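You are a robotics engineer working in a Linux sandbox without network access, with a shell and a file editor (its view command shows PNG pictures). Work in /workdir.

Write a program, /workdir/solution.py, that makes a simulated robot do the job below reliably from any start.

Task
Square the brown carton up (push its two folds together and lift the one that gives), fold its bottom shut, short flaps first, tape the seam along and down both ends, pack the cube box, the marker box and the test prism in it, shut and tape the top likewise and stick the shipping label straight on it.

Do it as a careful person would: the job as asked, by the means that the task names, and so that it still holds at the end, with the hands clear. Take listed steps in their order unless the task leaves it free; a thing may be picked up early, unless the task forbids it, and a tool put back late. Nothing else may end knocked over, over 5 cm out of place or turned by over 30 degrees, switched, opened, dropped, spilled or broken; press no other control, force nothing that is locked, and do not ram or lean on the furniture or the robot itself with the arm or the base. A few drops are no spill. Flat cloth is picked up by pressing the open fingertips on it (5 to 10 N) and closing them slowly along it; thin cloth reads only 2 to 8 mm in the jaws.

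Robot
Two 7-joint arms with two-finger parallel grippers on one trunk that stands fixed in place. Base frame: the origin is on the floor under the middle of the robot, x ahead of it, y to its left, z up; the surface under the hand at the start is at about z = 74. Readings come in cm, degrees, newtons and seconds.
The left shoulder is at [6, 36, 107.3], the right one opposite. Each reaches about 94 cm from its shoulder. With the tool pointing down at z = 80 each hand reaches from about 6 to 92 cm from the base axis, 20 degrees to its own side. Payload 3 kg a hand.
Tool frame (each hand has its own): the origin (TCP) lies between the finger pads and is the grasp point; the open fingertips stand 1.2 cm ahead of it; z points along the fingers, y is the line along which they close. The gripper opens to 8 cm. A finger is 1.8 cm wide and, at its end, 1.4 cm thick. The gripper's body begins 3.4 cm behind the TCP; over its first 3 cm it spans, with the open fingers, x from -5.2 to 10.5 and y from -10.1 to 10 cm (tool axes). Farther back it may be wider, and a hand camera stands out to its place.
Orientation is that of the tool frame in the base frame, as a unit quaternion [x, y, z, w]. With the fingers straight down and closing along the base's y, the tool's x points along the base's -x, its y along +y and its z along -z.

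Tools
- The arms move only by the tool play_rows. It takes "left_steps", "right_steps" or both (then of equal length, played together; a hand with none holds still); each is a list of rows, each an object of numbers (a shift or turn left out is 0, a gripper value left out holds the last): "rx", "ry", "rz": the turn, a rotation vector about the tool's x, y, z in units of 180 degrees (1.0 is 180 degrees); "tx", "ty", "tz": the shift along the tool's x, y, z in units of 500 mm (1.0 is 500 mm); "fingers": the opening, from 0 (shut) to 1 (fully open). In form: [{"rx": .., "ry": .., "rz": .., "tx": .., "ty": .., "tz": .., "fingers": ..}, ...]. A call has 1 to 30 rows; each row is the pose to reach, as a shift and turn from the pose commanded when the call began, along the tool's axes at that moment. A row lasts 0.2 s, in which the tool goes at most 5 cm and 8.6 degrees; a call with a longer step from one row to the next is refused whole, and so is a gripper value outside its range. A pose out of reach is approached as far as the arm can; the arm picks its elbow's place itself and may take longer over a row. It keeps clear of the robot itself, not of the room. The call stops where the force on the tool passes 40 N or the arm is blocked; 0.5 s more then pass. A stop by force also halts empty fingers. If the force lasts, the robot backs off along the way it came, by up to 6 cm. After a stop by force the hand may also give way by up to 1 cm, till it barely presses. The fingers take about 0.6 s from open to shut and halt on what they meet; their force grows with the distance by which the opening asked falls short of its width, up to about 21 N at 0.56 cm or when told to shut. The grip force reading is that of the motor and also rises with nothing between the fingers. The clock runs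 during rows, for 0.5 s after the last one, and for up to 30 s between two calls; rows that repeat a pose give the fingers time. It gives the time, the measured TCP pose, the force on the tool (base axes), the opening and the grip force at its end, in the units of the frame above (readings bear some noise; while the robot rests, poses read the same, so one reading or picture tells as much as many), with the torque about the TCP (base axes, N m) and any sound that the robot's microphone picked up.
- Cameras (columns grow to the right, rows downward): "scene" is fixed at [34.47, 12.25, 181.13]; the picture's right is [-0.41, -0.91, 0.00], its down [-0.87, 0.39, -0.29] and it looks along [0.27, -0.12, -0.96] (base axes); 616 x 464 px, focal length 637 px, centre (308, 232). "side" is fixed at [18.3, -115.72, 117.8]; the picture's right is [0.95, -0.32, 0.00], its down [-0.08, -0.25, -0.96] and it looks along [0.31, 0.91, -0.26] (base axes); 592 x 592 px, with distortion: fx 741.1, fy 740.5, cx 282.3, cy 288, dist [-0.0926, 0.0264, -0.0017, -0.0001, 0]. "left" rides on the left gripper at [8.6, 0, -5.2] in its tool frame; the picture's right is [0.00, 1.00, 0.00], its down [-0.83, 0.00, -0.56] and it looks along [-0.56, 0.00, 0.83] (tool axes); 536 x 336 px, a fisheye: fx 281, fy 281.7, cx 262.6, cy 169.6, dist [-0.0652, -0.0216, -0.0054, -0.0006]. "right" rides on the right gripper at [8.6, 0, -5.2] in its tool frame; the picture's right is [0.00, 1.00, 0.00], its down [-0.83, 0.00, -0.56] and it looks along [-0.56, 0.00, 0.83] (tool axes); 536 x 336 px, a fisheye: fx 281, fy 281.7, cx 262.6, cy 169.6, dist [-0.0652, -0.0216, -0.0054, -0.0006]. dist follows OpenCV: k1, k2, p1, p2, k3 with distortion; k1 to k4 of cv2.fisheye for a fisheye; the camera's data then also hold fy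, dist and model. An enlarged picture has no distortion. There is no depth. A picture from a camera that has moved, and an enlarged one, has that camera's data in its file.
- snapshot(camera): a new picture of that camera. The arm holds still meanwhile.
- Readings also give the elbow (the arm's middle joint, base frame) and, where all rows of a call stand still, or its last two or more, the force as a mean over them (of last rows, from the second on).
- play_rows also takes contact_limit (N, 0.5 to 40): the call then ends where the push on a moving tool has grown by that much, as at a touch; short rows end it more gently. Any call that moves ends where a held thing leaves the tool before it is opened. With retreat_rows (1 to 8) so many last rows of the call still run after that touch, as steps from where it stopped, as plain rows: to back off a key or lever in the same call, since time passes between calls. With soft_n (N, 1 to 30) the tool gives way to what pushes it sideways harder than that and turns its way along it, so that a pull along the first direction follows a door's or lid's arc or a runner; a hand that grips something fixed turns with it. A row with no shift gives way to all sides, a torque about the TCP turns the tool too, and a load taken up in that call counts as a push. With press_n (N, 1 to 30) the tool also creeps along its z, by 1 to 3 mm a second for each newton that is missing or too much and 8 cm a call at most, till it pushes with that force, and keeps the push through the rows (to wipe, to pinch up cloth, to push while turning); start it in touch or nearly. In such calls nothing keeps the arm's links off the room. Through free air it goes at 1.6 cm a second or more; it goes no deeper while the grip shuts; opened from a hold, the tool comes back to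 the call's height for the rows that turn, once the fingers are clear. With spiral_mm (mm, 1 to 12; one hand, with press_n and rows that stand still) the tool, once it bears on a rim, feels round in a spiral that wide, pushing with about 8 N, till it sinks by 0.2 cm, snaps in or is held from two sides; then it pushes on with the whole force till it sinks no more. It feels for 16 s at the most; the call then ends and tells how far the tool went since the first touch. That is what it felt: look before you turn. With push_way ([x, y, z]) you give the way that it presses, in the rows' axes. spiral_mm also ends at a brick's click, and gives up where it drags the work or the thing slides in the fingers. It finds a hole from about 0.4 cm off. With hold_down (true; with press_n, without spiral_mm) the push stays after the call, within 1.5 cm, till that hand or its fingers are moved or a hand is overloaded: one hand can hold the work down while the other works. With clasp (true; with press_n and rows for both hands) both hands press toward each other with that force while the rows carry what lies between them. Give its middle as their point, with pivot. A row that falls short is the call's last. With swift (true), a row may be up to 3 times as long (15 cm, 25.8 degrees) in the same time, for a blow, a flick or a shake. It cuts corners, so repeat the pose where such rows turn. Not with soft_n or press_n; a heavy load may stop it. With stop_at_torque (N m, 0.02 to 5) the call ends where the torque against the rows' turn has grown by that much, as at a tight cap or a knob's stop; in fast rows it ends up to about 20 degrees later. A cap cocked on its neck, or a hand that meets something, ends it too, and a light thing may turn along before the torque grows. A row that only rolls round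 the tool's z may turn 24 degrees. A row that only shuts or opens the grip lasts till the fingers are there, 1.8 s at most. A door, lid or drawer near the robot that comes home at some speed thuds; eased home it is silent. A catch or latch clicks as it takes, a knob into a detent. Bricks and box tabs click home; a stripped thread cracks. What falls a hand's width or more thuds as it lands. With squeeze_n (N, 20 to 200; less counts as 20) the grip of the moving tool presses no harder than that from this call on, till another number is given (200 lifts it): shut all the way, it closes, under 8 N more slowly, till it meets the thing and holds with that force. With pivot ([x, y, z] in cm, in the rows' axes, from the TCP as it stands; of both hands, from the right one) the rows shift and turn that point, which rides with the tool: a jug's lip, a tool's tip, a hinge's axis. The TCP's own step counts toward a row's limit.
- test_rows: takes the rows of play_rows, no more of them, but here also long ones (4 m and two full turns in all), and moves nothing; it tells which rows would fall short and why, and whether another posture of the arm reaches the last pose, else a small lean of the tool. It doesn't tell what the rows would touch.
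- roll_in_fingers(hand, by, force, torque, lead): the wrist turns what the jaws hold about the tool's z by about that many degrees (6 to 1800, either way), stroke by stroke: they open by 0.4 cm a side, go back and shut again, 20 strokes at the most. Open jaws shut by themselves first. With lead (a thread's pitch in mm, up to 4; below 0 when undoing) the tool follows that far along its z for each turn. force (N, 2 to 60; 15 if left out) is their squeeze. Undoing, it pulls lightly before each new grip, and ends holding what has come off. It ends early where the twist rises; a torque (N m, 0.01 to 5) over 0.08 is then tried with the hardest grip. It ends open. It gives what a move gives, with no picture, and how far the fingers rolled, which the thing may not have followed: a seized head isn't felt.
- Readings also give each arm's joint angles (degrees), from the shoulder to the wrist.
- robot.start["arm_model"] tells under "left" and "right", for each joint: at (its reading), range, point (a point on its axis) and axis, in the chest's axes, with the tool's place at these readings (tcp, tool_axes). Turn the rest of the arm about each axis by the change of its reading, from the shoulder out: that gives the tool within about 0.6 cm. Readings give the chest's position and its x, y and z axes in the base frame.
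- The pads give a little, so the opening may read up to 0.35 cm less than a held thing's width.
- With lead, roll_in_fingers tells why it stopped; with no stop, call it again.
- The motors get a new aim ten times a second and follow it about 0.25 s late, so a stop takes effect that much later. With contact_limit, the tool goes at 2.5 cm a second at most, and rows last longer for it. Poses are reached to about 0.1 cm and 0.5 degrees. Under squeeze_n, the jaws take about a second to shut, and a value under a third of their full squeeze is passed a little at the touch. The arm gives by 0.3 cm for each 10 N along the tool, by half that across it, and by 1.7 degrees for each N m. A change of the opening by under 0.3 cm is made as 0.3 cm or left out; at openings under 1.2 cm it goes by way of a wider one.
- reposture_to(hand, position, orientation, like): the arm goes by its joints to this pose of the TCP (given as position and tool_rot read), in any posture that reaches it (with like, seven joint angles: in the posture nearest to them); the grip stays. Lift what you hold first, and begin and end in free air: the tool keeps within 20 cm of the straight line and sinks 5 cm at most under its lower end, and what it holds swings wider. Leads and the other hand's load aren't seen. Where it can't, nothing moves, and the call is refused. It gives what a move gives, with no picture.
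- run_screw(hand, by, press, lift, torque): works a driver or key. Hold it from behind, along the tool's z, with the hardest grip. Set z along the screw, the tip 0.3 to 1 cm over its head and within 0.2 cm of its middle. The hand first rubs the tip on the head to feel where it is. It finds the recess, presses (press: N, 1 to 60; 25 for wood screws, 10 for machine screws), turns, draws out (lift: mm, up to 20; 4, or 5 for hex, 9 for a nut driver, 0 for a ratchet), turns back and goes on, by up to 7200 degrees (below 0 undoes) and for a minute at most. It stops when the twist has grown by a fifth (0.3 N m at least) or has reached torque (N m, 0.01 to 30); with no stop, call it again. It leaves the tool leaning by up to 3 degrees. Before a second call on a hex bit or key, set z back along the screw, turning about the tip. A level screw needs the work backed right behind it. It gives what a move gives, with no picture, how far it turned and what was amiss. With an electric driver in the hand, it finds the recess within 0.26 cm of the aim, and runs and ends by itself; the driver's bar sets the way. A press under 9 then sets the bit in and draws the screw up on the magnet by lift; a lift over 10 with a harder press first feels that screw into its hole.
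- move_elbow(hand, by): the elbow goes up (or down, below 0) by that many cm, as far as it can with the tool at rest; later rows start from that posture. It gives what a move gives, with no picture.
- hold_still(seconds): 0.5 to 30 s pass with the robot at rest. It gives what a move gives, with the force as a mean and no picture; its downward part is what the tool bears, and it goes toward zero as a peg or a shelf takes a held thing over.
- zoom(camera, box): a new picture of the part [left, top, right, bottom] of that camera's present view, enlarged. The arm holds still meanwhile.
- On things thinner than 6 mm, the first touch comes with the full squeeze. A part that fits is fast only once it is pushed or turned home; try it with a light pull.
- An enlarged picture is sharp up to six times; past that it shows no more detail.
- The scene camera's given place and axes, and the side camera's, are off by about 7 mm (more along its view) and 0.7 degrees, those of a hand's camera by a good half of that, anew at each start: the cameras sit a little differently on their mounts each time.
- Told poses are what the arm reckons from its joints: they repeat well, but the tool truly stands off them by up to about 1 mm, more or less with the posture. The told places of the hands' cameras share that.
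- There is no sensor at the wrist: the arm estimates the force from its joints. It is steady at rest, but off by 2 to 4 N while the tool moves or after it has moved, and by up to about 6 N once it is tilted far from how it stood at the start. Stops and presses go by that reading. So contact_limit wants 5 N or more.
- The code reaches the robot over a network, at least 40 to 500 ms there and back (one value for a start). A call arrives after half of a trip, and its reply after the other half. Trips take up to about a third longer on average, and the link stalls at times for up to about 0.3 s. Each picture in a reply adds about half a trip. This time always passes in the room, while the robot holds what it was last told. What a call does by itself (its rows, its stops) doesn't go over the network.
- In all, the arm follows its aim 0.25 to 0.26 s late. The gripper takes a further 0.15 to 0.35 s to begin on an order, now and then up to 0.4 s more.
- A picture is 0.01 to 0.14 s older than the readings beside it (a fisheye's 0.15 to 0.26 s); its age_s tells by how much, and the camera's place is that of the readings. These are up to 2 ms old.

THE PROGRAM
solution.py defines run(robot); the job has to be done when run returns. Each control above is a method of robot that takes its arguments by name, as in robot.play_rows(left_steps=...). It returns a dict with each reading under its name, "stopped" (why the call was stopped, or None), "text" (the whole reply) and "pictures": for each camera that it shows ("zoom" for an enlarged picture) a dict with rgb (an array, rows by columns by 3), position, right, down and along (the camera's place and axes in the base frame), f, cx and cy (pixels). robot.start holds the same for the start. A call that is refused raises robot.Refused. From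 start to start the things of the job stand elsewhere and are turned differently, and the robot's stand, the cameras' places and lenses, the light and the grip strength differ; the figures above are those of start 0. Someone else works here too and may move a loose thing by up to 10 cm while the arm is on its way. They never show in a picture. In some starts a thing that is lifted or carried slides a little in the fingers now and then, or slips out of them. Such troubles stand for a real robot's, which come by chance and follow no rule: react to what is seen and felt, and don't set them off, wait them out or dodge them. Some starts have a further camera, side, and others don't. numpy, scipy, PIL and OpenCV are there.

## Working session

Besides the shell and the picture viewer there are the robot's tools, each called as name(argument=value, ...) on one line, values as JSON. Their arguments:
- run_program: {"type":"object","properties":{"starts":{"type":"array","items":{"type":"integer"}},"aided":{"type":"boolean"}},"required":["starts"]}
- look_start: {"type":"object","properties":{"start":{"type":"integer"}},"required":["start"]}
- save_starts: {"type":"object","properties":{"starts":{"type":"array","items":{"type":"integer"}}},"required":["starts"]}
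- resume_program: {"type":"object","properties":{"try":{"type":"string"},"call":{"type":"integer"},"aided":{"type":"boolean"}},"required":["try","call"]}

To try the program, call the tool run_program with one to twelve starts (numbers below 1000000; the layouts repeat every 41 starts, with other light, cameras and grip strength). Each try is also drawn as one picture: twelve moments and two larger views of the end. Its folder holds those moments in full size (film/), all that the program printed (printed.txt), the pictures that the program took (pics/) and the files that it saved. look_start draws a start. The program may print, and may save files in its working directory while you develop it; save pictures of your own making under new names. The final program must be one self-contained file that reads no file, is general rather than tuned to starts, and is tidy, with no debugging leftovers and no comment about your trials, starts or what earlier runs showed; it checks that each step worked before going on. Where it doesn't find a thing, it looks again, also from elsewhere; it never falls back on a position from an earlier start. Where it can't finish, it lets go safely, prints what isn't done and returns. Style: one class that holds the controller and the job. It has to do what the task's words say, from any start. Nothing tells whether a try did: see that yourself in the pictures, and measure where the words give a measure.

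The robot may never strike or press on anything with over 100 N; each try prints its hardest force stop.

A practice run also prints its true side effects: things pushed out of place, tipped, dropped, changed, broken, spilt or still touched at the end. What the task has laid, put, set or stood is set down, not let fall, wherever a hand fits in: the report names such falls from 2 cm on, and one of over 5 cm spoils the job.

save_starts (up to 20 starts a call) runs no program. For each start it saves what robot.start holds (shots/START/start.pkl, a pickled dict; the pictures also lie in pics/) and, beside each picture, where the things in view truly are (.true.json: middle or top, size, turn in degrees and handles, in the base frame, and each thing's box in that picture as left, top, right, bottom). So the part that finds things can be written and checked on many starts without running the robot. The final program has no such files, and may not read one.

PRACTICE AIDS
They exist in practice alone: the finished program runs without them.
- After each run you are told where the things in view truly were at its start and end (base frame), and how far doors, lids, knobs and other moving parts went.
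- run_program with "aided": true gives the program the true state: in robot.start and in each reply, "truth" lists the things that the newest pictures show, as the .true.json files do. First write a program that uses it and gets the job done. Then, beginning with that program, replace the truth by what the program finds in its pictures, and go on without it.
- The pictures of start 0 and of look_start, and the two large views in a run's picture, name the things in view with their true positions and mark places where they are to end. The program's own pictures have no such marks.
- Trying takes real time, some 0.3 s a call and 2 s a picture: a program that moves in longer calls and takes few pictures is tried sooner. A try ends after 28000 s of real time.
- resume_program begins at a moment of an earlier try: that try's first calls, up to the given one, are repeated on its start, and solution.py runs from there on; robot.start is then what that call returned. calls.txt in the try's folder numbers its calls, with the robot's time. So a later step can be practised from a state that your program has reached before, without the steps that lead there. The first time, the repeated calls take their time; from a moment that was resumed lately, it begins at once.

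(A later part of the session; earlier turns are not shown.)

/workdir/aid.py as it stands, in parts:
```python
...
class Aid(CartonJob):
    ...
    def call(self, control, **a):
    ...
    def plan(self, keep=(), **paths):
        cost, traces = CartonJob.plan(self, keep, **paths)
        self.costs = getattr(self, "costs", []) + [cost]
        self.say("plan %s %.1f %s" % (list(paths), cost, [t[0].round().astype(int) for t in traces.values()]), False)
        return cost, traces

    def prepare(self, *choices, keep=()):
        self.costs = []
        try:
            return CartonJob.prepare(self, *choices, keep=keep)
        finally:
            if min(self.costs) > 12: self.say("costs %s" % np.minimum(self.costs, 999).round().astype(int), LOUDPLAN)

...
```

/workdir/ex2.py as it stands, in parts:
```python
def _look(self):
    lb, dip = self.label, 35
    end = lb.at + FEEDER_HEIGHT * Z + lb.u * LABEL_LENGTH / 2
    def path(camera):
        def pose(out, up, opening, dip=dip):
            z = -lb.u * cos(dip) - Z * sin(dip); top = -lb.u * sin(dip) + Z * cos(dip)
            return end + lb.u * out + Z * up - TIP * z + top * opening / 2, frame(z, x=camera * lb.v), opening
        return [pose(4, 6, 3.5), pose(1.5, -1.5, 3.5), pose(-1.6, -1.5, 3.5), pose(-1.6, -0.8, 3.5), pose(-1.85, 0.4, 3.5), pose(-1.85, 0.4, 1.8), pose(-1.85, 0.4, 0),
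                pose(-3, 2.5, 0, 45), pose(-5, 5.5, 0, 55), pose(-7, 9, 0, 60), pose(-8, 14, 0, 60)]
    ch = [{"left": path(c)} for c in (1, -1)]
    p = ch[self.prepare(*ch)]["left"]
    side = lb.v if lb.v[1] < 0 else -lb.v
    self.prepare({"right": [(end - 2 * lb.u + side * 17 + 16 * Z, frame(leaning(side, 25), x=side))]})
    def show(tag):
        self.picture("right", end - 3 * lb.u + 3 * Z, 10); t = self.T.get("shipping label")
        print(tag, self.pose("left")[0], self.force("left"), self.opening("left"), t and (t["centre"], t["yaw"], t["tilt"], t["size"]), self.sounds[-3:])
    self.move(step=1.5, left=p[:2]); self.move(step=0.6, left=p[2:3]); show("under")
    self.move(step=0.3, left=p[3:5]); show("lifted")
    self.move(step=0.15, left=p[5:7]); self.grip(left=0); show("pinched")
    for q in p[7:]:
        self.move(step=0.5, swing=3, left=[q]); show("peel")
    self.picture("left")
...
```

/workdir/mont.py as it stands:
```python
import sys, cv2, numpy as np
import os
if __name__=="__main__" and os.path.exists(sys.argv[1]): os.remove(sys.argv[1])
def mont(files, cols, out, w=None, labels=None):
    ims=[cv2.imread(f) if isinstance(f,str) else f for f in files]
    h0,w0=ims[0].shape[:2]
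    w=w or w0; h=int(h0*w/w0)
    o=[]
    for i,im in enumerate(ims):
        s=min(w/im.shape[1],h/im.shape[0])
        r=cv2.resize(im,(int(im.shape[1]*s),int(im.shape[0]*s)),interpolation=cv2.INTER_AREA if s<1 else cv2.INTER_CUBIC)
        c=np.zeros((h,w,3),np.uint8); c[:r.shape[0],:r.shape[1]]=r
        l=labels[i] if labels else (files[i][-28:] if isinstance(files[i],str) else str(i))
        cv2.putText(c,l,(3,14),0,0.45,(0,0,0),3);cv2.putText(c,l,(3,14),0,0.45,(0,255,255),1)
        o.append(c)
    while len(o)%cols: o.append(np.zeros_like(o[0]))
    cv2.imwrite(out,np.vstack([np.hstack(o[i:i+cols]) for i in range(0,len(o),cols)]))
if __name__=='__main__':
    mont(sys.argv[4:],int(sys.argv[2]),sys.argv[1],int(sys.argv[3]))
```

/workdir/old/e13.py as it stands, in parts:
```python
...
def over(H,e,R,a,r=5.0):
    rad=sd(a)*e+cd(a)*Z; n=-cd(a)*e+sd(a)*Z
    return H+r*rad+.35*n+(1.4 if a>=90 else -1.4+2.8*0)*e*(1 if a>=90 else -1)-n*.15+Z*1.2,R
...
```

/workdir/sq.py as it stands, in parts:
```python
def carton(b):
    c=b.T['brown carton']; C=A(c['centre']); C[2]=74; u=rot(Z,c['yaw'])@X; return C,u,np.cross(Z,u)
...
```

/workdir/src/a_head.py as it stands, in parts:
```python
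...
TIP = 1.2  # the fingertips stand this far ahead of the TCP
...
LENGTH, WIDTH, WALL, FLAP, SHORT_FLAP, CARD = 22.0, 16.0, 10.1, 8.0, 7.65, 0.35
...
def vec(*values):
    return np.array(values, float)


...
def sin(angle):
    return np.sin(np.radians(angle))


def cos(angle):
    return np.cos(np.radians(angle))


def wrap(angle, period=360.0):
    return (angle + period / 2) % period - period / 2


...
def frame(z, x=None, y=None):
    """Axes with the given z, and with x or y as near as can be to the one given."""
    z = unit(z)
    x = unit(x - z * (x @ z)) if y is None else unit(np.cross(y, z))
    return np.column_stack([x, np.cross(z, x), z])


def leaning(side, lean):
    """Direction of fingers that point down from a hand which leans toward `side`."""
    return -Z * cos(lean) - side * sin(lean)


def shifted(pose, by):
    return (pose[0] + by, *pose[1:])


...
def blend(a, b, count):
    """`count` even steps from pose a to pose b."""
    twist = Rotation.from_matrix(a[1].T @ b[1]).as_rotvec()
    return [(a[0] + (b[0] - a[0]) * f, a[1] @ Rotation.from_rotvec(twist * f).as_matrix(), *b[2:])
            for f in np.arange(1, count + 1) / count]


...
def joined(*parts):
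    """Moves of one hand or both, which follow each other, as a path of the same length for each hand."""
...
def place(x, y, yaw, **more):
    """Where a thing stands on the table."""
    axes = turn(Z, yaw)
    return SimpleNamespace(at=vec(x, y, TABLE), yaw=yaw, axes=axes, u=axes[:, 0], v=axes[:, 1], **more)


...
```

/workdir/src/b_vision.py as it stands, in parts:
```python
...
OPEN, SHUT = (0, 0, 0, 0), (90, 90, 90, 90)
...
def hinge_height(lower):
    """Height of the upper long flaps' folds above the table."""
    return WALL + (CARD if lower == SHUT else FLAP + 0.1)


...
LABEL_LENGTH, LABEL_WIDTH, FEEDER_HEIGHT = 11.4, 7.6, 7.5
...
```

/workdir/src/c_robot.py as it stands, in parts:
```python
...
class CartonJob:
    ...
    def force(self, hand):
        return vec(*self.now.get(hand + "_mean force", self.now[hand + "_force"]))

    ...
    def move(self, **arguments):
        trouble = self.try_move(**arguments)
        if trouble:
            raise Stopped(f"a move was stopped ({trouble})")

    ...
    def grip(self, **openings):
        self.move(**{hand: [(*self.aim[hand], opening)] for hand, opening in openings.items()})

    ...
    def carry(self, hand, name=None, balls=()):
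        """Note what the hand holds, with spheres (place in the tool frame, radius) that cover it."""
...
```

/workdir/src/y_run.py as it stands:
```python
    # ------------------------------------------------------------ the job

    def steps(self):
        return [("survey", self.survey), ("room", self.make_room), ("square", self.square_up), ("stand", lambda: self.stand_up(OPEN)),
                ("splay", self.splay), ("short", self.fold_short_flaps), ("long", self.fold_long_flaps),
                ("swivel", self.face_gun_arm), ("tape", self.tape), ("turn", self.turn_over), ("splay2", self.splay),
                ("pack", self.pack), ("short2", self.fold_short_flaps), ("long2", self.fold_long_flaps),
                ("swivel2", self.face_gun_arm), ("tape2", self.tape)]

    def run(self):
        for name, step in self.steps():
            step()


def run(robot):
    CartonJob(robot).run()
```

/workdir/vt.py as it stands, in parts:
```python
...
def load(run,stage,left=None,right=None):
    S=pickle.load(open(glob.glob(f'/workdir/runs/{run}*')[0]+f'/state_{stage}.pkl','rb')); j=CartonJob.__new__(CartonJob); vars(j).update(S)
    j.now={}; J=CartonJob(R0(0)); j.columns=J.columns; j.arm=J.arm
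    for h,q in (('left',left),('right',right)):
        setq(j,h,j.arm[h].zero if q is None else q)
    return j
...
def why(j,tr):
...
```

resume_program(try="059_start0", call=392, aided=true)

```text
start 0: the program ran to its end; ended at 1062 s after 2 calls; force stops 0; side effects: none; picture: runs/061_start0/film.png
truly, at the start (base frame, cm): brown carton middle [59.2, -11.2, 74.2], turned -86.0 degrees; cube box middle [45.8, 42.3, 75.5], turned -3.0 degrees; brown carton inside top [54.8, -11.6, 82.3], turned -86.0 degrees; marker box middle [51.3, 20.2, 75.7], turned 110.0 degrees; test prism middle [58.3, 35.9, 75.8], turned 150.0 degrees; shipping label middle [71.8, 23.9, 81.5], turned -61.0 degrees; brown carton left bottom flap middle [50.3, -8.9, 74.8], turned to 0.0 degrees (shut 90.0, open 0.0); brown carton front bottom flap middle [50.1, -11.9, 74.2], turned to 0.0 degrees (shut 90.0, open 0.0); brown carton left wall middle [59.0, -8.2, 74.8], turned to 2.0 degrees (shut 90.0, open 0.0); brown carton back bottom flap middle [51.3, -27.9, 75.1], turned to 0.0 degrees (shut 90.0, open 0.0); brown carton back wall middle [60.4, -27.2, 75.1], turned to 178.0 degrees (shut 90.0, open 0.0); brown carton right bottom flap middle [51.9, -30.8, 74.5], turned to -0.0 degrees (shut 90.0, open 0.0); brown carton right wall middle [60.7, -30.2, 74.5], turned to 2.0 degrees (shut 90.0, open 0.0); brown carton left top flap middle [67.7, -7.6, 74.8], turned to 0.0 degrees (shut 90.0, open 0.0); brown carton front top flap middle [68.3, -10.5, 74.2], turned to 0.0 degrees (shut 90.0, open 0.0); brown carton back top flap middle [69.5, -26.5, 75.1], turned to 0.0 degrees (shut 90.0, open 0.0)
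truly, at the end (base frame, cm): brown carton middle [61.0, -9.8, 79.2], turned -69.0 degrees; shipping label middle [71.8, 23.9, 81.5], turned -61.0 degrees; label feeder middle [74.1, 25.1, 77.7], turned -61.0 degrees; brown carton left wall middle [49.4, -2.2, 79.2], turned to 89.7 degrees (shut 90.0, open 0.0); brown carton left top flap middle [50.9, -6.0, 83.9], turned to 89.9 degrees (shut 90.0, open 0.0); brown carton front top flap middle [57.2, -11.2, 84.3], turned to 90.2 degrees (shut 90.0, open 0.0); brown carton back top flap middle [49.5, -14.2, 84.3], turned to 90.1 degrees (shut 90.0, open 0.0); leaflet middle [87.2, -10.1, 87.3], turned -99.0 degrees; brown carton right top flap middle [55.9, -19.4, 83.9], turned to 89.9 degrees (shut 90.0, open 0.0); brown carton back bottom flap middle [49.5, -14.2, 74.2], turned to 90.0 degrees (shut 90.0, open 0.0); brown carton back wall middle [45.7, -15.6, 79.2], turned to 90.3 degrees (shut 90.0, open 0.0); brown carton right wall middle [57.3, -23.2, 79.2], turned to 89.7 degrees (shut 90.0, open 0.0)
truly, parts that move: brown carton left bottom flap turns from 90 (shut) to 0 (open) degrees: 0 at the start, 0 to 0 on the way, 0 at the end; brown carton front bottom flap turns from 90 (shut) to 0 (open) degrees: 0 at the start, 0 to 0 on the way, 0 at the end; brown carton left wall turns from 90 (shut) to 0 (open) degrees: 2 at the start, 2 to 89.7 on the way, 89.7 at the end; brown carton back bottom flap turns from 90 (shut) to 0 (open) degrees: 0 at the start, 0 to 90 on the way, 90 at the end; brown carton back wall turns from 90 (shut) to 0 (open) degrees: 178 at the start, 90.3 to 178 on the way, 90.3 at the end; brown carton right bottom flap turns from 90 (shut) to 0 (open) degrees: -0 at the start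, -0 to -0 on the way, -0 at the end; brown carton right wall turns from 90 (shut) to 0 (open) degrees: 2 at the start, 2 to 89.7 on the way, 89.7 at the end; brown carton left top flap turns from 90 (shut) to 0 (open) degrees: 0 at the start, 0 to 89.9 on the way, 89.9 at the end
FAILED in look call 394: the arms have no posture for the next move
```

```bash
cd /workdir; tail -8 runs/061_start0/log.txt | cut -c1-250; cat > t1.py <<'E'
from vt import *
j=load('059','tape2',[36,-29,0,138,4,64,-24],[14,-45,-14,147,-4,73,-54])
print(j.things.keys(), j.arm['left'].limits.T)
lb=j.label
end = lb.at + FEEDER_HEIGHT * Z + lb.u * LABEL_LENGTH / 2
def path(camera,dip):
    def pose(out, up, opening, dip=dip):
        z = -lb.u * cos(dip) - Z * sin(dip); top = -lb.u * sin(dip) + Z * cos(dip)
        return end + lb.u * out + Z * up - TIP * z + top * opening / 2, frame(z, x=camera * lb.v), opening
    return [pose(4, 6, 3.5), pose(1.5, -1.5, 3.5), pose(-1.6, -1.5, 3.5), pose(-1.6, -0.8, 3.5), pose(-1.85, 0.4, 3.5), pose(-1.85, 0.4, 1.8), pose(-1.85, 0.4, 0),
            pose(-3, 2.5, 0, max(dip,45)), pose(-5, 5.5, 0, 55), pose(-7, 9, 0, 60), pose(-8, 14, 0, 60)]
for dip in (35,45,55):
  for c in (1,-1):
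    cost,tr=j.plan(left=path(c,dip)); print(dip,c,round(cost,1),why(j,tr))
E
OMP_NUM_THREADS=1 python t1.py
```

```text
    self.prepare({"right": [(end - 2 * lb.u + side * 17 + 16 * Z, frame(leaning(side, 25), x=side))]})
    ~~~~~~~~~~~~^^^^^^^^^^^^^^^^^^^^^^^^^^^^^^^^^^^^^^^^^^^^^^^^^^^^^^^^^^^^^^^^^^^^^^^^^^^^^^^^^^^^^^
  File "solution.py", line 1794, in prepare
    return CartonJob.prepare(self, *choices, keep=keep)
           ~~~~~~~~~~~~~~~~~^^^^^^^^^^^^^^^^^^^^^^^^^^^
  File "solution.py", line 660, in prepare
    raise RuntimeError("the arms have no posture for the next move")
RuntimeError: the arms have no posture for the next move
dict_keys(['leaflet', 'carton', 'feeder', 'tape gun']) [[-164.  -99. -164.    6. -164.  -33. -209.]
 [ 164.   99.  164.  174.  164.  179.  119.]]
35 1 1.4 l[3, 21, 21, 127, -102, 46, -133] margin 20(j7) gap 10.2@2 sp 16 | 
35 -1 1.3 l[10, 20, 13, 127, -101, 44, 48] margin 47(j4) gap 10.2@2 sp 17 | 
45 1 1.5 l[2, 20, 19, 126, -91, 37, -144] margin 20(j7) gap 11.3@13 sp 16 | 
45 -1 1.3 l[9, 20, 11, 126, -90, 35, 36] margin 48(j4) gap 11.7@10 sp 17 | 
55 1 1.5 l[-5, 21, 23, 124, -77, 32, -159] margin 20(j7) gap 11.0@12 sp 16 | 
55 -1 1.2 l[50, 23, -35, 127, -53, 16, 9] margin 41(j6) gap 12.1@12 sp 16 | 
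```

```bash
cd /workdir; sed -i 's/side = lb.v if lb.v\[1\] < 0 else -lb.v/side = unit(vec(-0.1,-1,0))/; s/side \* 17 + 16 \* Z, frame(leaning(side, 25)/side * 20 + 9 * Z, frame(leaning(side, 35)/' ex2.py; ./mk from=059:tape2 ex2.py
```

```text
resume 059_start0 call 392
```

resume_program(try="059_start0", call=392, aided=true)

```text
start 0: the program ran to its end; ended at 1093 s after 21 calls; force stops 0; side effects: parcel label is still touched; picture: runs/062_start0/film.png
truly, at the start (base frame, cm): brown carton middle [59.2, -11.2, 74.2], turned -86.0 degrees; cube box middle [45.8, 42.3, 75.5], turned -3.0 degrees; brown carton inside top [54.8, -11.6, 82.3], turned -86.0 degrees; marker box middle [51.3, 20.2, 75.7], turned 110.0 degrees; test prism middle [58.3, 35.9, 75.8], turned 150.0 degrees; shipping label middle [71.8, 23.9, 81.5], turned -61.0 degrees; brown carton left bottom flap middle [50.3, -8.9, 74.8], turned to 0.0 degrees (shut 90.0, open 0.0); brown carton front bottom flap middle [50.1, -11.9, 74.2], turned to 0.0 degrees (shut 90.0, open 0.0); brown carton left wall middle [59.0, -8.2, 74.8], turned to 2.0 degrees (shut 90.0, open 0.0); brown carton back bottom flap middle [51.3, -27.9, 75.1], turned to 0.0 degrees (shut 90.0, open 0.0); brown carton back wall middle [60.4, -27.2, 75.1], turned to 178.0 degrees (shut 90.0, open 0.0); brown carton right bottom flap middle [51.9, -30.8, 74.5], turned to -0.0 degrees (shut 90.0, open 0.0); brown carton right wall middle [60.7, -30.2, 74.5], turned to 2.0 degrees (shut 90.0, open 0.0); brown carton left top flap middle [67.7, -7.6, 74.8], turned to 0.0 degrees (shut 90.0, open 0.0); brown carton front top flap middle [68.3, -10.5, 74.2], turned to 0.0 degrees (shut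 90.0, open 0.0); brown carton back top flap middle [69.5, -26.5, 75.1], turned to 0.0 degrees (shut 90.0, open 0.0)
truly, at the end (base frame, cm): brown carton middle [61.0, -9.8, 79.2], turned -69.0 degrees; shipping label middle [75.0, 25.6, 92.0], turned -61.0 degrees; brown carton front top flap middle [57.2, -11.2, 84.3], turned to 90.2 degrees (shut 90.0, open 0.0); brown carton left top flap middle [50.9, -6.0, 83.9], turned to 89.9 degrees (shut 90.0, open 0.0); label feeder middle [74.1, 25.1, 77.7], turned -61.0 degrees; brown carton left wall middle [49.4, -2.2, 79.2], turned to 89.7 degrees (shut 90.0, open 0.0); brown carton back top flap middle [49.5, -14.2, 84.3], turned to 90.1 degrees (shut 90.0, open 0.0); brown carton right top flap middle [55.9, -19.4, 83.9], turned to 89.9 degrees (shut 90.0, open 0.0); leaflet middle [87.2, -10.1, 87.3], turned -99.0 degrees; brown carton back bottom flap middle [49.5, -14.2, 74.2], turned to 90.0 degrees (shut 90.0, open 0.0); brown carton right wall middle [57.3, -23.2, 79.2], turned to 89.7 degrees (shut 90.0, open 0.0); brown carton back wall middle [45.7, -15.6, 79.2], turned to 90.3 degrees (shut 90.0, open 0.0)
truly, parts that move: brown carton left bottom flap turns from 90 (shut) to 0 (open) degrees: 0 at the start, 0 to 0 on the way, 0 at the end; brown carton front bottom flap turns from 90 (shut) to 0 (open) degrees: 0 at the start, 0 to 0 on the way, 0 at the end; brown carton left wall turns from 90 (shut) to 0 (open) degrees: 2 at the start, 2 to 89.7 on the way, 89.7 at the end; brown carton back bottom flap turns from 90 (shut) to 0 (open) degrees: 0 at the start, 0 to 90 on the way, 90 at the end; brown carton back wall turns from 90 (shut) to 0 (open) degrees: 178 at the start, 90.3 to 178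 on the way, 90.3 at the end; brown carton right bottom flap turns from 90 (shut) to 0 (open) degrees: -0 at the start, -0 to -0 on the way, -0 at the end; brown carton right wall turns from 90 (shut) to 0 (open) degrees: 2 at the start, 2 to 89.7 on the way, 89.7 at the end; brown carton left top flap turns from 90 (shut) to 0 (open) degrees: 0 at the start, 0 to 89.9 on the way, 89.9 at the end
under [68.1 22.  82.2] [0.9 0.5 0.9] 3.5 ([71.8, 23.9, 81.5], -61.0, 0, [7.6, 11.4, 0.0]) []
lifted [68.2 22.1 84.1] [ 0.9  1.9 -1.1] 3.5 ([71.9, 23.9, 82.2], -61.0, 0, [7.6, 11.4, 0.0]) []
pinched [67.8 21.8 83.2] [ 6.9  5.2 11.6] 0.08 ([72.1, 24.0, 82.5], -61.0, 0, [7.6, 11.4, 0.0]) []
peel [68.6 22.2 84.9] [0.6 1.4 0.3] 0.04 ([72.6, 24.3, 83.5], -61.0, 17, [7.6, 11.4, 0.0]) []
peel [70.4 23.3 88.1] [-0.2  2.1  0.9] 0.04 ([73.9, 25.0, 85.1], -61.0, 39, [7.6, 11.4, 0.0]) []
peel [72.3 24.3 91.6] [-0.5  0.1 -0.7] 0.04 ([74.1, 25.1, 87.0], -61.0, 67, [7.6, 11.4, 0.0]) []
peel [73.1 24.7 96.6] [0.6 1.1 0.6] 0.04 ([75.0, 25.6, 92.0], -61.0, 67, [7.6, 11.4, 0.0]) []
== look call 413 t 1092 cpu 1
```

```bash
cd /workdir; python mont.py v/a.png 4 400 $(ls runs/062_start0/pics/*.png | tail -8)
```

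```text
(no output)
```

View /workdir/v/a.png

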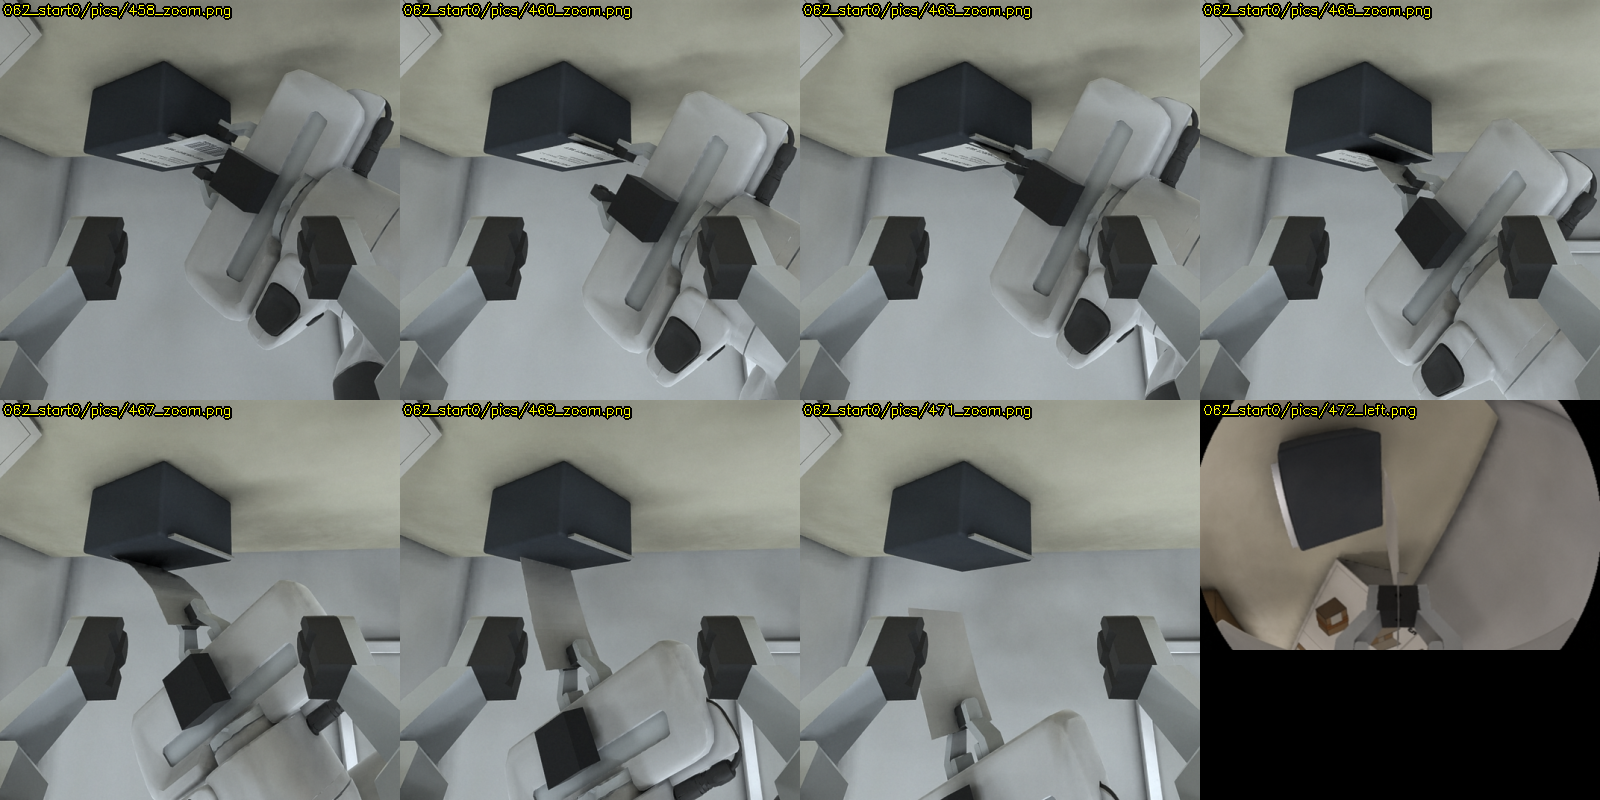

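```bash
cd /workdir; cat > src/i_label.py <<'E'

    # ------------------------------------------------------------ the label

    @staticmethod
    def label_poses(label, level, camera, points):
        """The tool's poses at the free end of a label that lies, or is to lie, at that place and level.

        Each point gives how far in from that end and how high the lower pad's edge is, the fingers' dip and their opening.
        """
        end, poses = label.at + level * Z + label.u * LABEL_LENGTH / 2, []
        for inward, up, dip, opening in points:
            along, across = -label.u * cos(dip) - Z * sin(dip), Z * cos(dip) - label.u * sin(dip)
            poses.append((end - label.u * inward + Z * up - TIP * along + across * opening / 2, frame(along, x=camera * label.v), opening))
        return poses

    def label_place(self):
        """Where the leaflet shows the label: on one long flap, in line with the seam."""
        return place(*(self.carton.at + 4.0 * self.carton.v)[:2], self.carton.yaw + 180)

    def laying(self, camera):
        return self.label_poses(self.label_place(), hinge_height(SHUT) + CARD, camera, (
            (4.9, 13, 45, 0), (5.3, 8.2, 45, 0), (5.3, 7.4, 45, 0), (3.8, 5.6, 45, 0), (2.9, 4, 47, 0), (2.1, 1.5, 50, 0),
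            (2.1, 1.5, 50, 2), (-1.5, 1.7, 55, 2), (-4, 4, 60, 2), (-8, 16, 70, 2)))

    def take_label(self):
        """Pinch the label's free end and peel it off the feeder; gives the side on which the camera is."""
        points = ((-4, 6, 35, 3.5), (-1.5, -1.5, 35, 3.5), (1.6, -1.5, 35, 3.5), (1.6, -0.8, 35, 3.5), (1.85, 0.8, 35, 3.5),
                  (1.85, 0.8, 35, 0), (3, 2.7, 45, 0), (5, 5.6, 55, 0), (7, 9, 60, 0), (7, 20, 60, 0))
        cameras = sorted((1, -1), key=lambda camera: self.plan(left=self.label_poses(self.label, FEEDER_HEIGHT, camera, points))[0]
                         + self.plan(left=self.laying(camera))[0])
        path = self.label_poses(self.label, FEEDER_HEIGHT, cameras[0], points)
        self.prepare({"left": path})
        self.move(step=1.5, left=path[:2])
        self.move(step=0.4, left=path[2:5])
        self.move(step=0.2, left=[(*pose, opening) for pose, opening in
                                  zip((pose[:2] for pose in blend(path[4], path[5], 4)), (2.6, 1.75, 0.9, 0))])
        self.grip(left=0)
        self.move(step=0.6, swing=3, left=path[6:-1])
        self.move(step=2, left=path[-1:])
        self.carry("left", "label", [((x, 0, z), 2.4) for x in (-2, 2) for z in (1.5, 5.5, 9)])
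        return cameras[0]

    def rubbing(self, along, height, opening):
        """The edges of the right fingertips on the label, that far from its middle toward its free end."""
        label = self.label_place()
        axes = frame(leaning(-label.u, 28), x=-label.u)
        return label.at + label.u * along + Z * (hinge_height(SHUT) + CARD + height) - axes @ (0.9, 0, TIP), axes, opening

    def stick_label(self, camera):
        """Roll the label down from its far end, hold it there while the fingers let go, and rub it all over."""
        left, rub = self.laying(camera), self.rubbing
        press = [shifted(rub(-3.5, 9, 2.5), 6 * self.carton.u), rub(-3.5, 1.5, 2.5), rub(-3.5, -0.5, 2.5)]
        strokes = [rub(5.3, -0.5, 2.5), rub(5.3, 1, 2.5), rub(0, 1, 0), rub(0, -0.5, 0), rub(-5.3, -0.5, 0), rub(5.3, -0.5, 0), rub(5.3, 1, 0),
                   rub(-5.3, 1, 4.4), rub(-5.3, -0.5, 4.4), rub(5.3, -0.5, 4.4), rub(5.3, 1, 4.4), rub(0, 12, 4.4)]
        self.prepare(joined({"left": left[:6]}, {"right": press}, {"left": left[6:]}, {"right": strokes}))
        self.move(step=1.5, left=left[1:2])
        self.move(step=0.4, left=left[2:6])
        self.move(step=1.5, right=press[:2])
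        self.move(step=0.4, right=press[2:])
        self.carry("left")
        self.move(step=0.3, left=left[6:8])
        self.move(step=1.5, left=left[8:])
        self.move(step=0.8, right=strokes)

    def put_label_on(self):
        self.stick_label(self.take_label())
E
python - <<'E'
s=open('/workdir/src/y_run.py').read()
s=s.replace('("tape2", self.tape)]','("tape2", self.tape), ("label", self.put_label_on)]')
open('/workdir/src/y_run.py','w').write(s)
E
cat > ex2.py <<'E'

_mv = Aid.move
def _move(self, **a):
    _mv(self, **a)
    if self.stage == "label" and self.pose("left")[0][1] < 8 and self.pose("left")[0][2] < 110:
        self.call("zoom", camera="side", box=[250, 220, 400, 370]); t = self.T.get("shipping label"); c = self.carton
        print(self.force("left"), self.force("right"), self.opening("left"), t and ((vec(*t["centre"]) - c.at) @ c.axes, wrap(t["yaw"] - 90 - c.yaw), t["tilt"]), self.sounds[-2:])
Aid.move = _move
E
python - <<'E'
import json,numpy as np
d=json.load(open('/workdir/shots/0/pics/000_side.json')); p=np.array([56,-11,88])-d['position']; z=p@d['along']; print(d['cx']+d['f']*(p@d['right'])/z, d['cy']+d['f']*(p@d['down'])/z, d['f']/z)
E
./mk from=059:tape2 first=label ex2.py
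```

```text
295.8839814289626 285.32664684489765 6.433350712321495
resume 059_start0 call 392
```

```bash
cd /workdir; sed -i 's/\[250, 220, 400, 370\]/[216, 200, 376, 360]/' ex2.py; ./mk from=059:tape2 first=label ex2.py
```

```text
resume 059_start0 call 392
```

resume_program(try="059_start0", call=392, aided=true)

```text
start 0: the program ran to its end; ended at 1103 s after 17 calls; force stops 0; side effects: parcel label is still touched; picture: runs/063_start0/film.png
truly, at the start (base frame, cm): brown carton middle [59.2, -11.2, 74.2], turned -86.0 degrees; cube box middle [45.8, 42.3, 75.5], turned -3.0 degrees; brown carton inside top [54.8, -11.6, 82.3], turned -86.0 degrees; marker box middle [51.3, 20.2, 75.7], turned 110.0 degrees; test prism middle [58.3, 35.9, 75.8], turned 150.0 degrees; shipping label middle [71.8, 23.9, 81.5], turned -61.0 degrees; brown carton left bottom flap middle [50.3, -8.9, 74.8], turned to 0.0 degrees (shut 90.0, open 0.0); brown carton front bottom flap middle [50.1, -11.9, 74.2], turned to 0.0 degrees (shut 90.0, open 0.0); brown carton left wall middle [59.0, -8.2, 74.8], turned to 2.0 degrees (shut 90.0, open 0.0); brown carton back bottom flap middle [51.3, -27.9, 75.1], turned to 0.0 degrees (shut 90.0, open 0.0); brown carton back wall middle [60.4, -27.2, 75.1], turned to 178.0 degrees (shut 90.0, open 0.0); brown carton right bottom flap middle [51.9, -30.8, 74.5], turned to -0.0 degrees (shut 90.0, open 0.0); brown carton right wall middle [60.7, -30.2, 74.5], turned to 2.0 degrees (shut 90.0, open 0.0); brown carton left top flap middle [67.7, -7.6, 74.8], turned to 0.0 degrees (shut 90.0, open 0.0); brown carton front top flap middle [68.3, -10.5, 74.2], turned to 0.0 degrees (shut 90.0, open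 0.0); brown carton back top flap middle [69.5, -26.5, 75.1], turned to 0.0 degrees (shut 90.0, open 0.0)
truly, at the end (base frame, cm): brown carton middle [61.0, -9.8, 79.2], turned -69.0 degrees; shipping label middle [40.0, 9.6, 109.6], turned 122.0 degrees; brown carton right top flap middle [55.9, -19.4, 83.9], turned to 89.9 degrees (shut 90.0, open 0.0); brown carton front top flap middle [57.2, -11.2, 84.3], turned to 90.2 degrees (shut 90.0, open 0.0); brown carton back top flap middle [49.5, -14.2, 84.3], turned to 90.1 degrees (shut 90.0, open 0.0); brown carton right wall middle [57.3, -23.2, 79.2], turned to 89.7 degrees (shut 90.0, open 0.0); brown carton left top flap middle [50.9, -6.0, 83.9], turned to 89.9 degrees (shut 90.0, open 0.0); brown carton back wall middle [45.7, -15.6, 79.2], turned to 90.3 degrees (shut 90.0, open 0.0); brown carton back bottom flap middle [49.5, -14.2, 74.2], turned to 90.0 degrees (shut 90.0, open 0.0); brown carton left wall middle [49.4, -2.2, 79.2], turned to 89.7 degrees (shut 90.0, open 0.0); leaflet middle [87.2, -10.1, 87.3], turned -99.0 degrees
truly, parts that move: brown carton left bottom flap turns from 90 (shut) to 0 (open) degrees: 0 at the start, 0 to 0 on the way, 0 at the end; brown carton front bottom flap turns from 90 (shut) to 0 (open) degrees: 0 at the start, 0 to 0 on the way, 0 at the end; brown carton left wall turns from 90 (shut) to 0 (open) degrees: 2 at the start, 2 to 89.7 on the way, 89.7 at the end; brown carton back bottom flap turns from 90 (shut) to 0 (open) degrees: 0 at the start, 0 to 90 on the way, 90 at the end; brown carton back wall turns from 90 (shut) to 0 (open) degrees: 178 at the start, 90.3 to 178 on the way, 90.3 at the end; brown carton right bottom flap turns from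 90 (shut) to 0 (open) degrees: -0 at the start, -0 to -0 on the way, -0 at the end; brown carton right wall turns from 90 (shut) to 0 (open) degrees: 2 at the start, 2 to 89.7 on the way, 89.7 at the end; brown carton left top flap turns from 90 (shut) to 0 (open) degrees: 0 at the start, 0 to 89.9 on the way, 89.9 at the end
FAILED in label call 408: an arm finds no clear way
```

```bash
cd /workdir; sed -i 's/press = \[shifted(rub(-3.5, 9, 2.5), 6 \* self.carton.u)/press = [rub(-17, 10, 2.5)/' src/i_label.py; ./mk from=059:tape2 first=label ex2.py; grep -n "plan\|play" runs/063_start0/log.txt | head -20 | cut -c1-200
```

```text
resume 059_start0 call 392
1:## plan ['left'] 1.7 [array([ -17,   26,   43,  128, -107,   55, -135])]
2:## plan ['left'] 0.9 [array([ 38,  19,   6, 115,  75,  17,  -5])]
3:## plan ['left'] 1.3 [array([  17,   20,    6,  127, -100,   42,   48])]
4:## plan ['left'] 1.6 [array([   3,   25,   44,  118,   52,    6, -172])]
5:## plan ['left'] 1.7 [array([ -17,   26,   43,  128, -107,   55, -135])]
8:395 play t1065 l[65.3 20.4 82.2] F[0.1 1.9 0.7] g3.50 q[ -11   37   34  122 -115   56 -130] r[ 39.7 -36.  115. ] F[0.5 1.1 1.1] g5.49 q[ 14 -45 -14 147  -4  73 -54]
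9:396 play t1069 l[68.2 22.1 84.4] F[-0.9  1.3 -0.3] g3.50 q[ -14   36   34  119 -114   53 -134] r[ 39.7 -36.  115. ] F[0.4 1.4 1.5] g5.49 q[ 14 -45 -14 147  -4  73 -54]
10:397 play t1073 l[67.6 21.7 83.4] F[2.9 3.8 8.9] g0.06 q[ -12   37   34  119 -115   55 -132] r[ 39.7 -36.  115. ] F[0.4 1.4 1.5] g5.49 q[ 14 -45 -14 147  -4  73 -54]
11:398 play t1074 l[67.6 21.7 83.4] F[3.2 3.6 8.9] g0.06 q[ -12   37   34  119 -115   55 -132] r[ 39.7 -36.  115. ] F[0.4 1.4 1.5] g5.49 q[ 14 -45 -14 147  -4  73 -54]
12:399 play t1079 l[72.2 24.3 91.6] F[0.9 2.  0.3] g0.04 q[ -28   34   44  110  -74   41 -177] r[ 39.7 -36.  115. ] F[0.5 1.7 1.6] g5.49 q[ 14 -45 -14 147  -4  73 -54]
13:400 play t1081 l[ 72.2  24.3 102.6] F[1.1 1.7 0.7] g0.04 q[ -36   24   54  110  -59   46 -190] r[ 39.7 -36.  115. ] F[0.2 0.9 1.5] g5.49 q[ 14 -45 -14 147  -4  73 -54]
14:## plan ['left', 'right'] 2.4 [array([-15,  35,  57, 122, -13,   1,  59]), array([ -15,   16,   25,  118,   26,   55, -117])]
```

resume_program(try="059_start0", call=392, aided=true)

```text
start 0: the program ran to its end; ended at 1141 s after 32 calls; force stops 0; side effects: none; picture: runs/064_start0/film.png
truly, at the start (base frame, cm): brown carton middle [59.2, -11.2, 74.2], turned -86.0 degrees; cube box middle [45.8, 42.3, 75.5], turned -3.0 degrees; brown carton inside top [54.8, -11.6, 82.3], turned -86.0 degrees; marker box middle [51.3, 20.2, 75.7], turned 110.0 degrees; test prism middle [58.3, 35.9, 75.8], turned 150.0 degrees; shipping label middle [71.8, 23.9, 81.5], turned -61.0 degrees; brown carton left bottom flap middle [50.3, -8.9, 74.8], turned to 0.0 degrees (shut 90.0, open 0.0); brown carton front bottom flap middle [50.1, -11.9, 74.2], turned to 0.0 degrees (shut 90.0, open 0.0); brown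 carton left wall middle [59.0, -8.2, 74.8], turned to 2.0 degrees (shut 90.0, open 0.0); brown carton back bottom flap middle [51.3, -27.9, 75.1], turned to 0.0 degrees (shut 90.0, open 0.0); brown carton back wall middle [60.4, -27.2, 75.1], turned to 178.0 degrees (shut 90.0, open 0.0); brown carton right bottom flap middle [51.9, -30.8, 74.5], turned to -0.0 degrees (shut 90.0, open 0.0); brown carton right wall middle [60.7, -30.2, 74.5], turned to 2.0 degrees (shut 90.0, open 0.0); brown carton left top flap middle [67.7, -7.6, 74.8], turned to 0.0 degrees (shut 90.0, open 0.0); brown carton front top flap middle [68.3, -10.5, 74.2], turned to 0.0 degrees (shut 90.0, open 0.0); brown carton back top flap middle [69.5, -26.5, 75.1], turned to 0.0 degrees (shut 90.0, open 0.0)
truly, at the end (base frame, cm): brown carton middle [54.8, 6.0, 79.2], turned -65.0 degrees; brown carton inside top [47.4, 2.6, 74.8], turned -65.0 degrees; shipping label middle [50.7, 4.5, 84.5], turned -155.0 degrees; brown carton right top flap middle [50.3, -3.9, 83.9], turned to 89.9 degrees (shut 90.0, open 0.0); brown carton front top flap middle [51.1, 4.3, 84.3], turned to 90.2 degrees (shut 90.0, open 0.0); brown carton right wall middle [52.1, -7.6, 79.2], turned to 89.7 degrees (shut 90.0, open 0.0); brown carton back top flap middle [43.6, 0.8, 84.3], turned to 89.9 degrees (shut 90.0, open 0.0); brown carton left top flap middle [44.4, 9.0, 83.9], turned to 89.9 degrees (shut 90.0, open 0.0); brown carton right bottom flap middle [50.3, -3.9, 74.5], turned to 89.7 degrees (shut 90.0, open 0.0); brown carton back wall middle [39.9, -0.9, 79.2], turned to 90.3 degrees (shut 90.0, open 0.0); brown carton left wall middle [42.6, 12.7, 79.2], turned to 89.7 degrees (shut 90.0, open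 0.0); brown carton front bottom flap middle [51.1, 4.3, 74.2], turned to 90.0 degrees (shut 90.0, open 0.0); brown carton back bottom flap middle [43.6, 0.8, 74.2], turned to 90.0 degrees (shut 90.0, open 0.0); leaflet middle [87.2, -10.1, 87.3], turned -99.0 degrees; label feeder middle [74.1, 25.1, 77.7], turned -61.0 degrees
truly, parts that move: brown carton left bottom flap turns from 90 (shut) to 0 (open) degrees: 0 at the start, 0 to 0 on the way, 0 at the end; brown carton front bottom flap turns from 90 (shut) to 0 (open) degrees: 0 at the start, 0 to 90 on the way, 90 at the end; brown carton left wall turns from 90 (shut) to 0 (open) degrees: 2 at the start, 2 to 89.7 on the way, 89.7 at the end; brown carton back bottom flap turns from 90 (shut) to 0 (open) degrees: 0 at the start, 0 to 90 on the way, 90 at the end; brown carton back wall turns from 90 (shut) to 0 (open) degrees: 178 at the start, 90.3 to 178 on the way, 90.3 at the end; brown carton right bottom flap turns from 90 (shut) to 0 (open) degrees: -0 at the start, -0 to 89.7 on the way, 89.7 at the end; brown carton right wall turns from 90 (shut) to 0 (open) degrees: 2 at the start, 2 to 89.7 on the way, 89.7 at the end; brown carton left top flap turns from 90 (shut) to 0 (open) degrees: 0 at the start, 0 to 89.9 on the way, 89.9 at the end
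[-0.3  0.6  0.4] [0.  1.5 0.9] 0.04 (array([ 1.9,  3.7, 15.5]), np.float64(-179.42242011742752), 55) []
[0.9 0.7 1.1] [-0.1  1.   0.6] 0.04 (array([ 0.4,  3.7, 11.9]), np.float64(-179.42242011742752), 0) []
[0.6 1.7 1.5] [ 1.  -0.3  2.6] 0.04 (array([ 0.4,  3.7, 11.9]), np.float64(-179.42242011742752), 0) []
[0.1 1.3 1.2] [-2.3 -1.2  9.1] 0.04 (array([ 0.4,  3.7, 11.9]), np.float64(-179.42242011742752), 0) []
[0.2 0.2 1.1] [-1.5 -0.3  9.3] 2.03 (array([-0.3,  3.8, 10.5]), np.float64(-179.42242011742752), 0) []
[ 0.3  0.5 -1.4] [-1.3 -0.1  9.2] 2.03 (array([-0.3,  3.8, 10.5]), np.float64(-179.42242011742752), 0) []
[0.9 1.7 0.3] [ 0.1  1.8 -0.3] 2.03 (array([-16.9,   3.4,  10.5]), np.float64(-175.42242011742752), 0) []
== label call 422 t 1141 cpu 2
```

```bash
cd /workdir; tail -8 runs/064_start0/log.txt | cut -c1-220;  python mont.py v/a.png 4 400 $(ls runs/064_start0/pics/*.png | tail -7) runs/064_start0/film/11*
```

```text
412 play t1110 l[55.5 -7.  87.2] F[0.1 1.3 1.2] g0.04 q[ -5  41  43 124 -12  -6  55] r[ 58.2 -14.3  86. ] F[-2.3 -1.2  9.1] g2.47 q[ -10   26   28  122   25   40 -115]
414 play t1115 l[54.6 -4.5 88.1] F[0.2 0.2 1.1] g2.03 q[ -7  35  43 128 -10  -2  56] r[ 58.2 -14.2  86. ] F[-1.5 -0.3  9.3] g2.49 q[ -10   26   28  122   25   40 -115]
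416 play t1118 l[ 52.5   1.2 102.3] F[ 0.3  0.5 -1.4] g2.03 q[-38   8  74 129   8  33  49] r[ 58.2 -14.2  86. ] F[-1.3 -0.1  9.2] g2.49 q[ -10   26   28  122   25   40 -115]
418 play t1126 l[ 52.5   1.2 102.3] F[ 0.4  0.8 -0.5] g2.03 q[-38   8  74 129   8  33  49] r[ 58.6 -15.3  86. ] F[ 1.8 -0.2  6.1] g0.00 q[ -23   30   40  122   14   38 -109]
419 play t1133 l[ 52.5   1.2 102.3] F[ 0.2  0.9 -0.2] g2.03 q[-38   8  74 129   8  33  49] r[ 58.8 -16.   86.6] F[0.3 1.7 2.1] g4.35 q[ -24   29   40  122   14   39 -109]
420 play t1139 l[ 52.5   1.2 102.3] F[1.  1.7 0.1] g2.03 q[-38   8  74 129   8  33  49] r[ 56.7 -10.   96.2] F[-0.1  1.8 -0.2] g4.35 q[ -25   18   47  122   20   47 -103]
421 play t1141 l[ 52.5   1.2 102.3] F[0.9 1.7 0.3] g2.03 q[-38   8  74 129   8  33  49] r[ 57.  -11.   98.3] F[ 0.1  1.8 -0.3] g4.35 q[ -26   15   48  121   22   51 -104]
## == label call 422 t 1141 cpu 2
```

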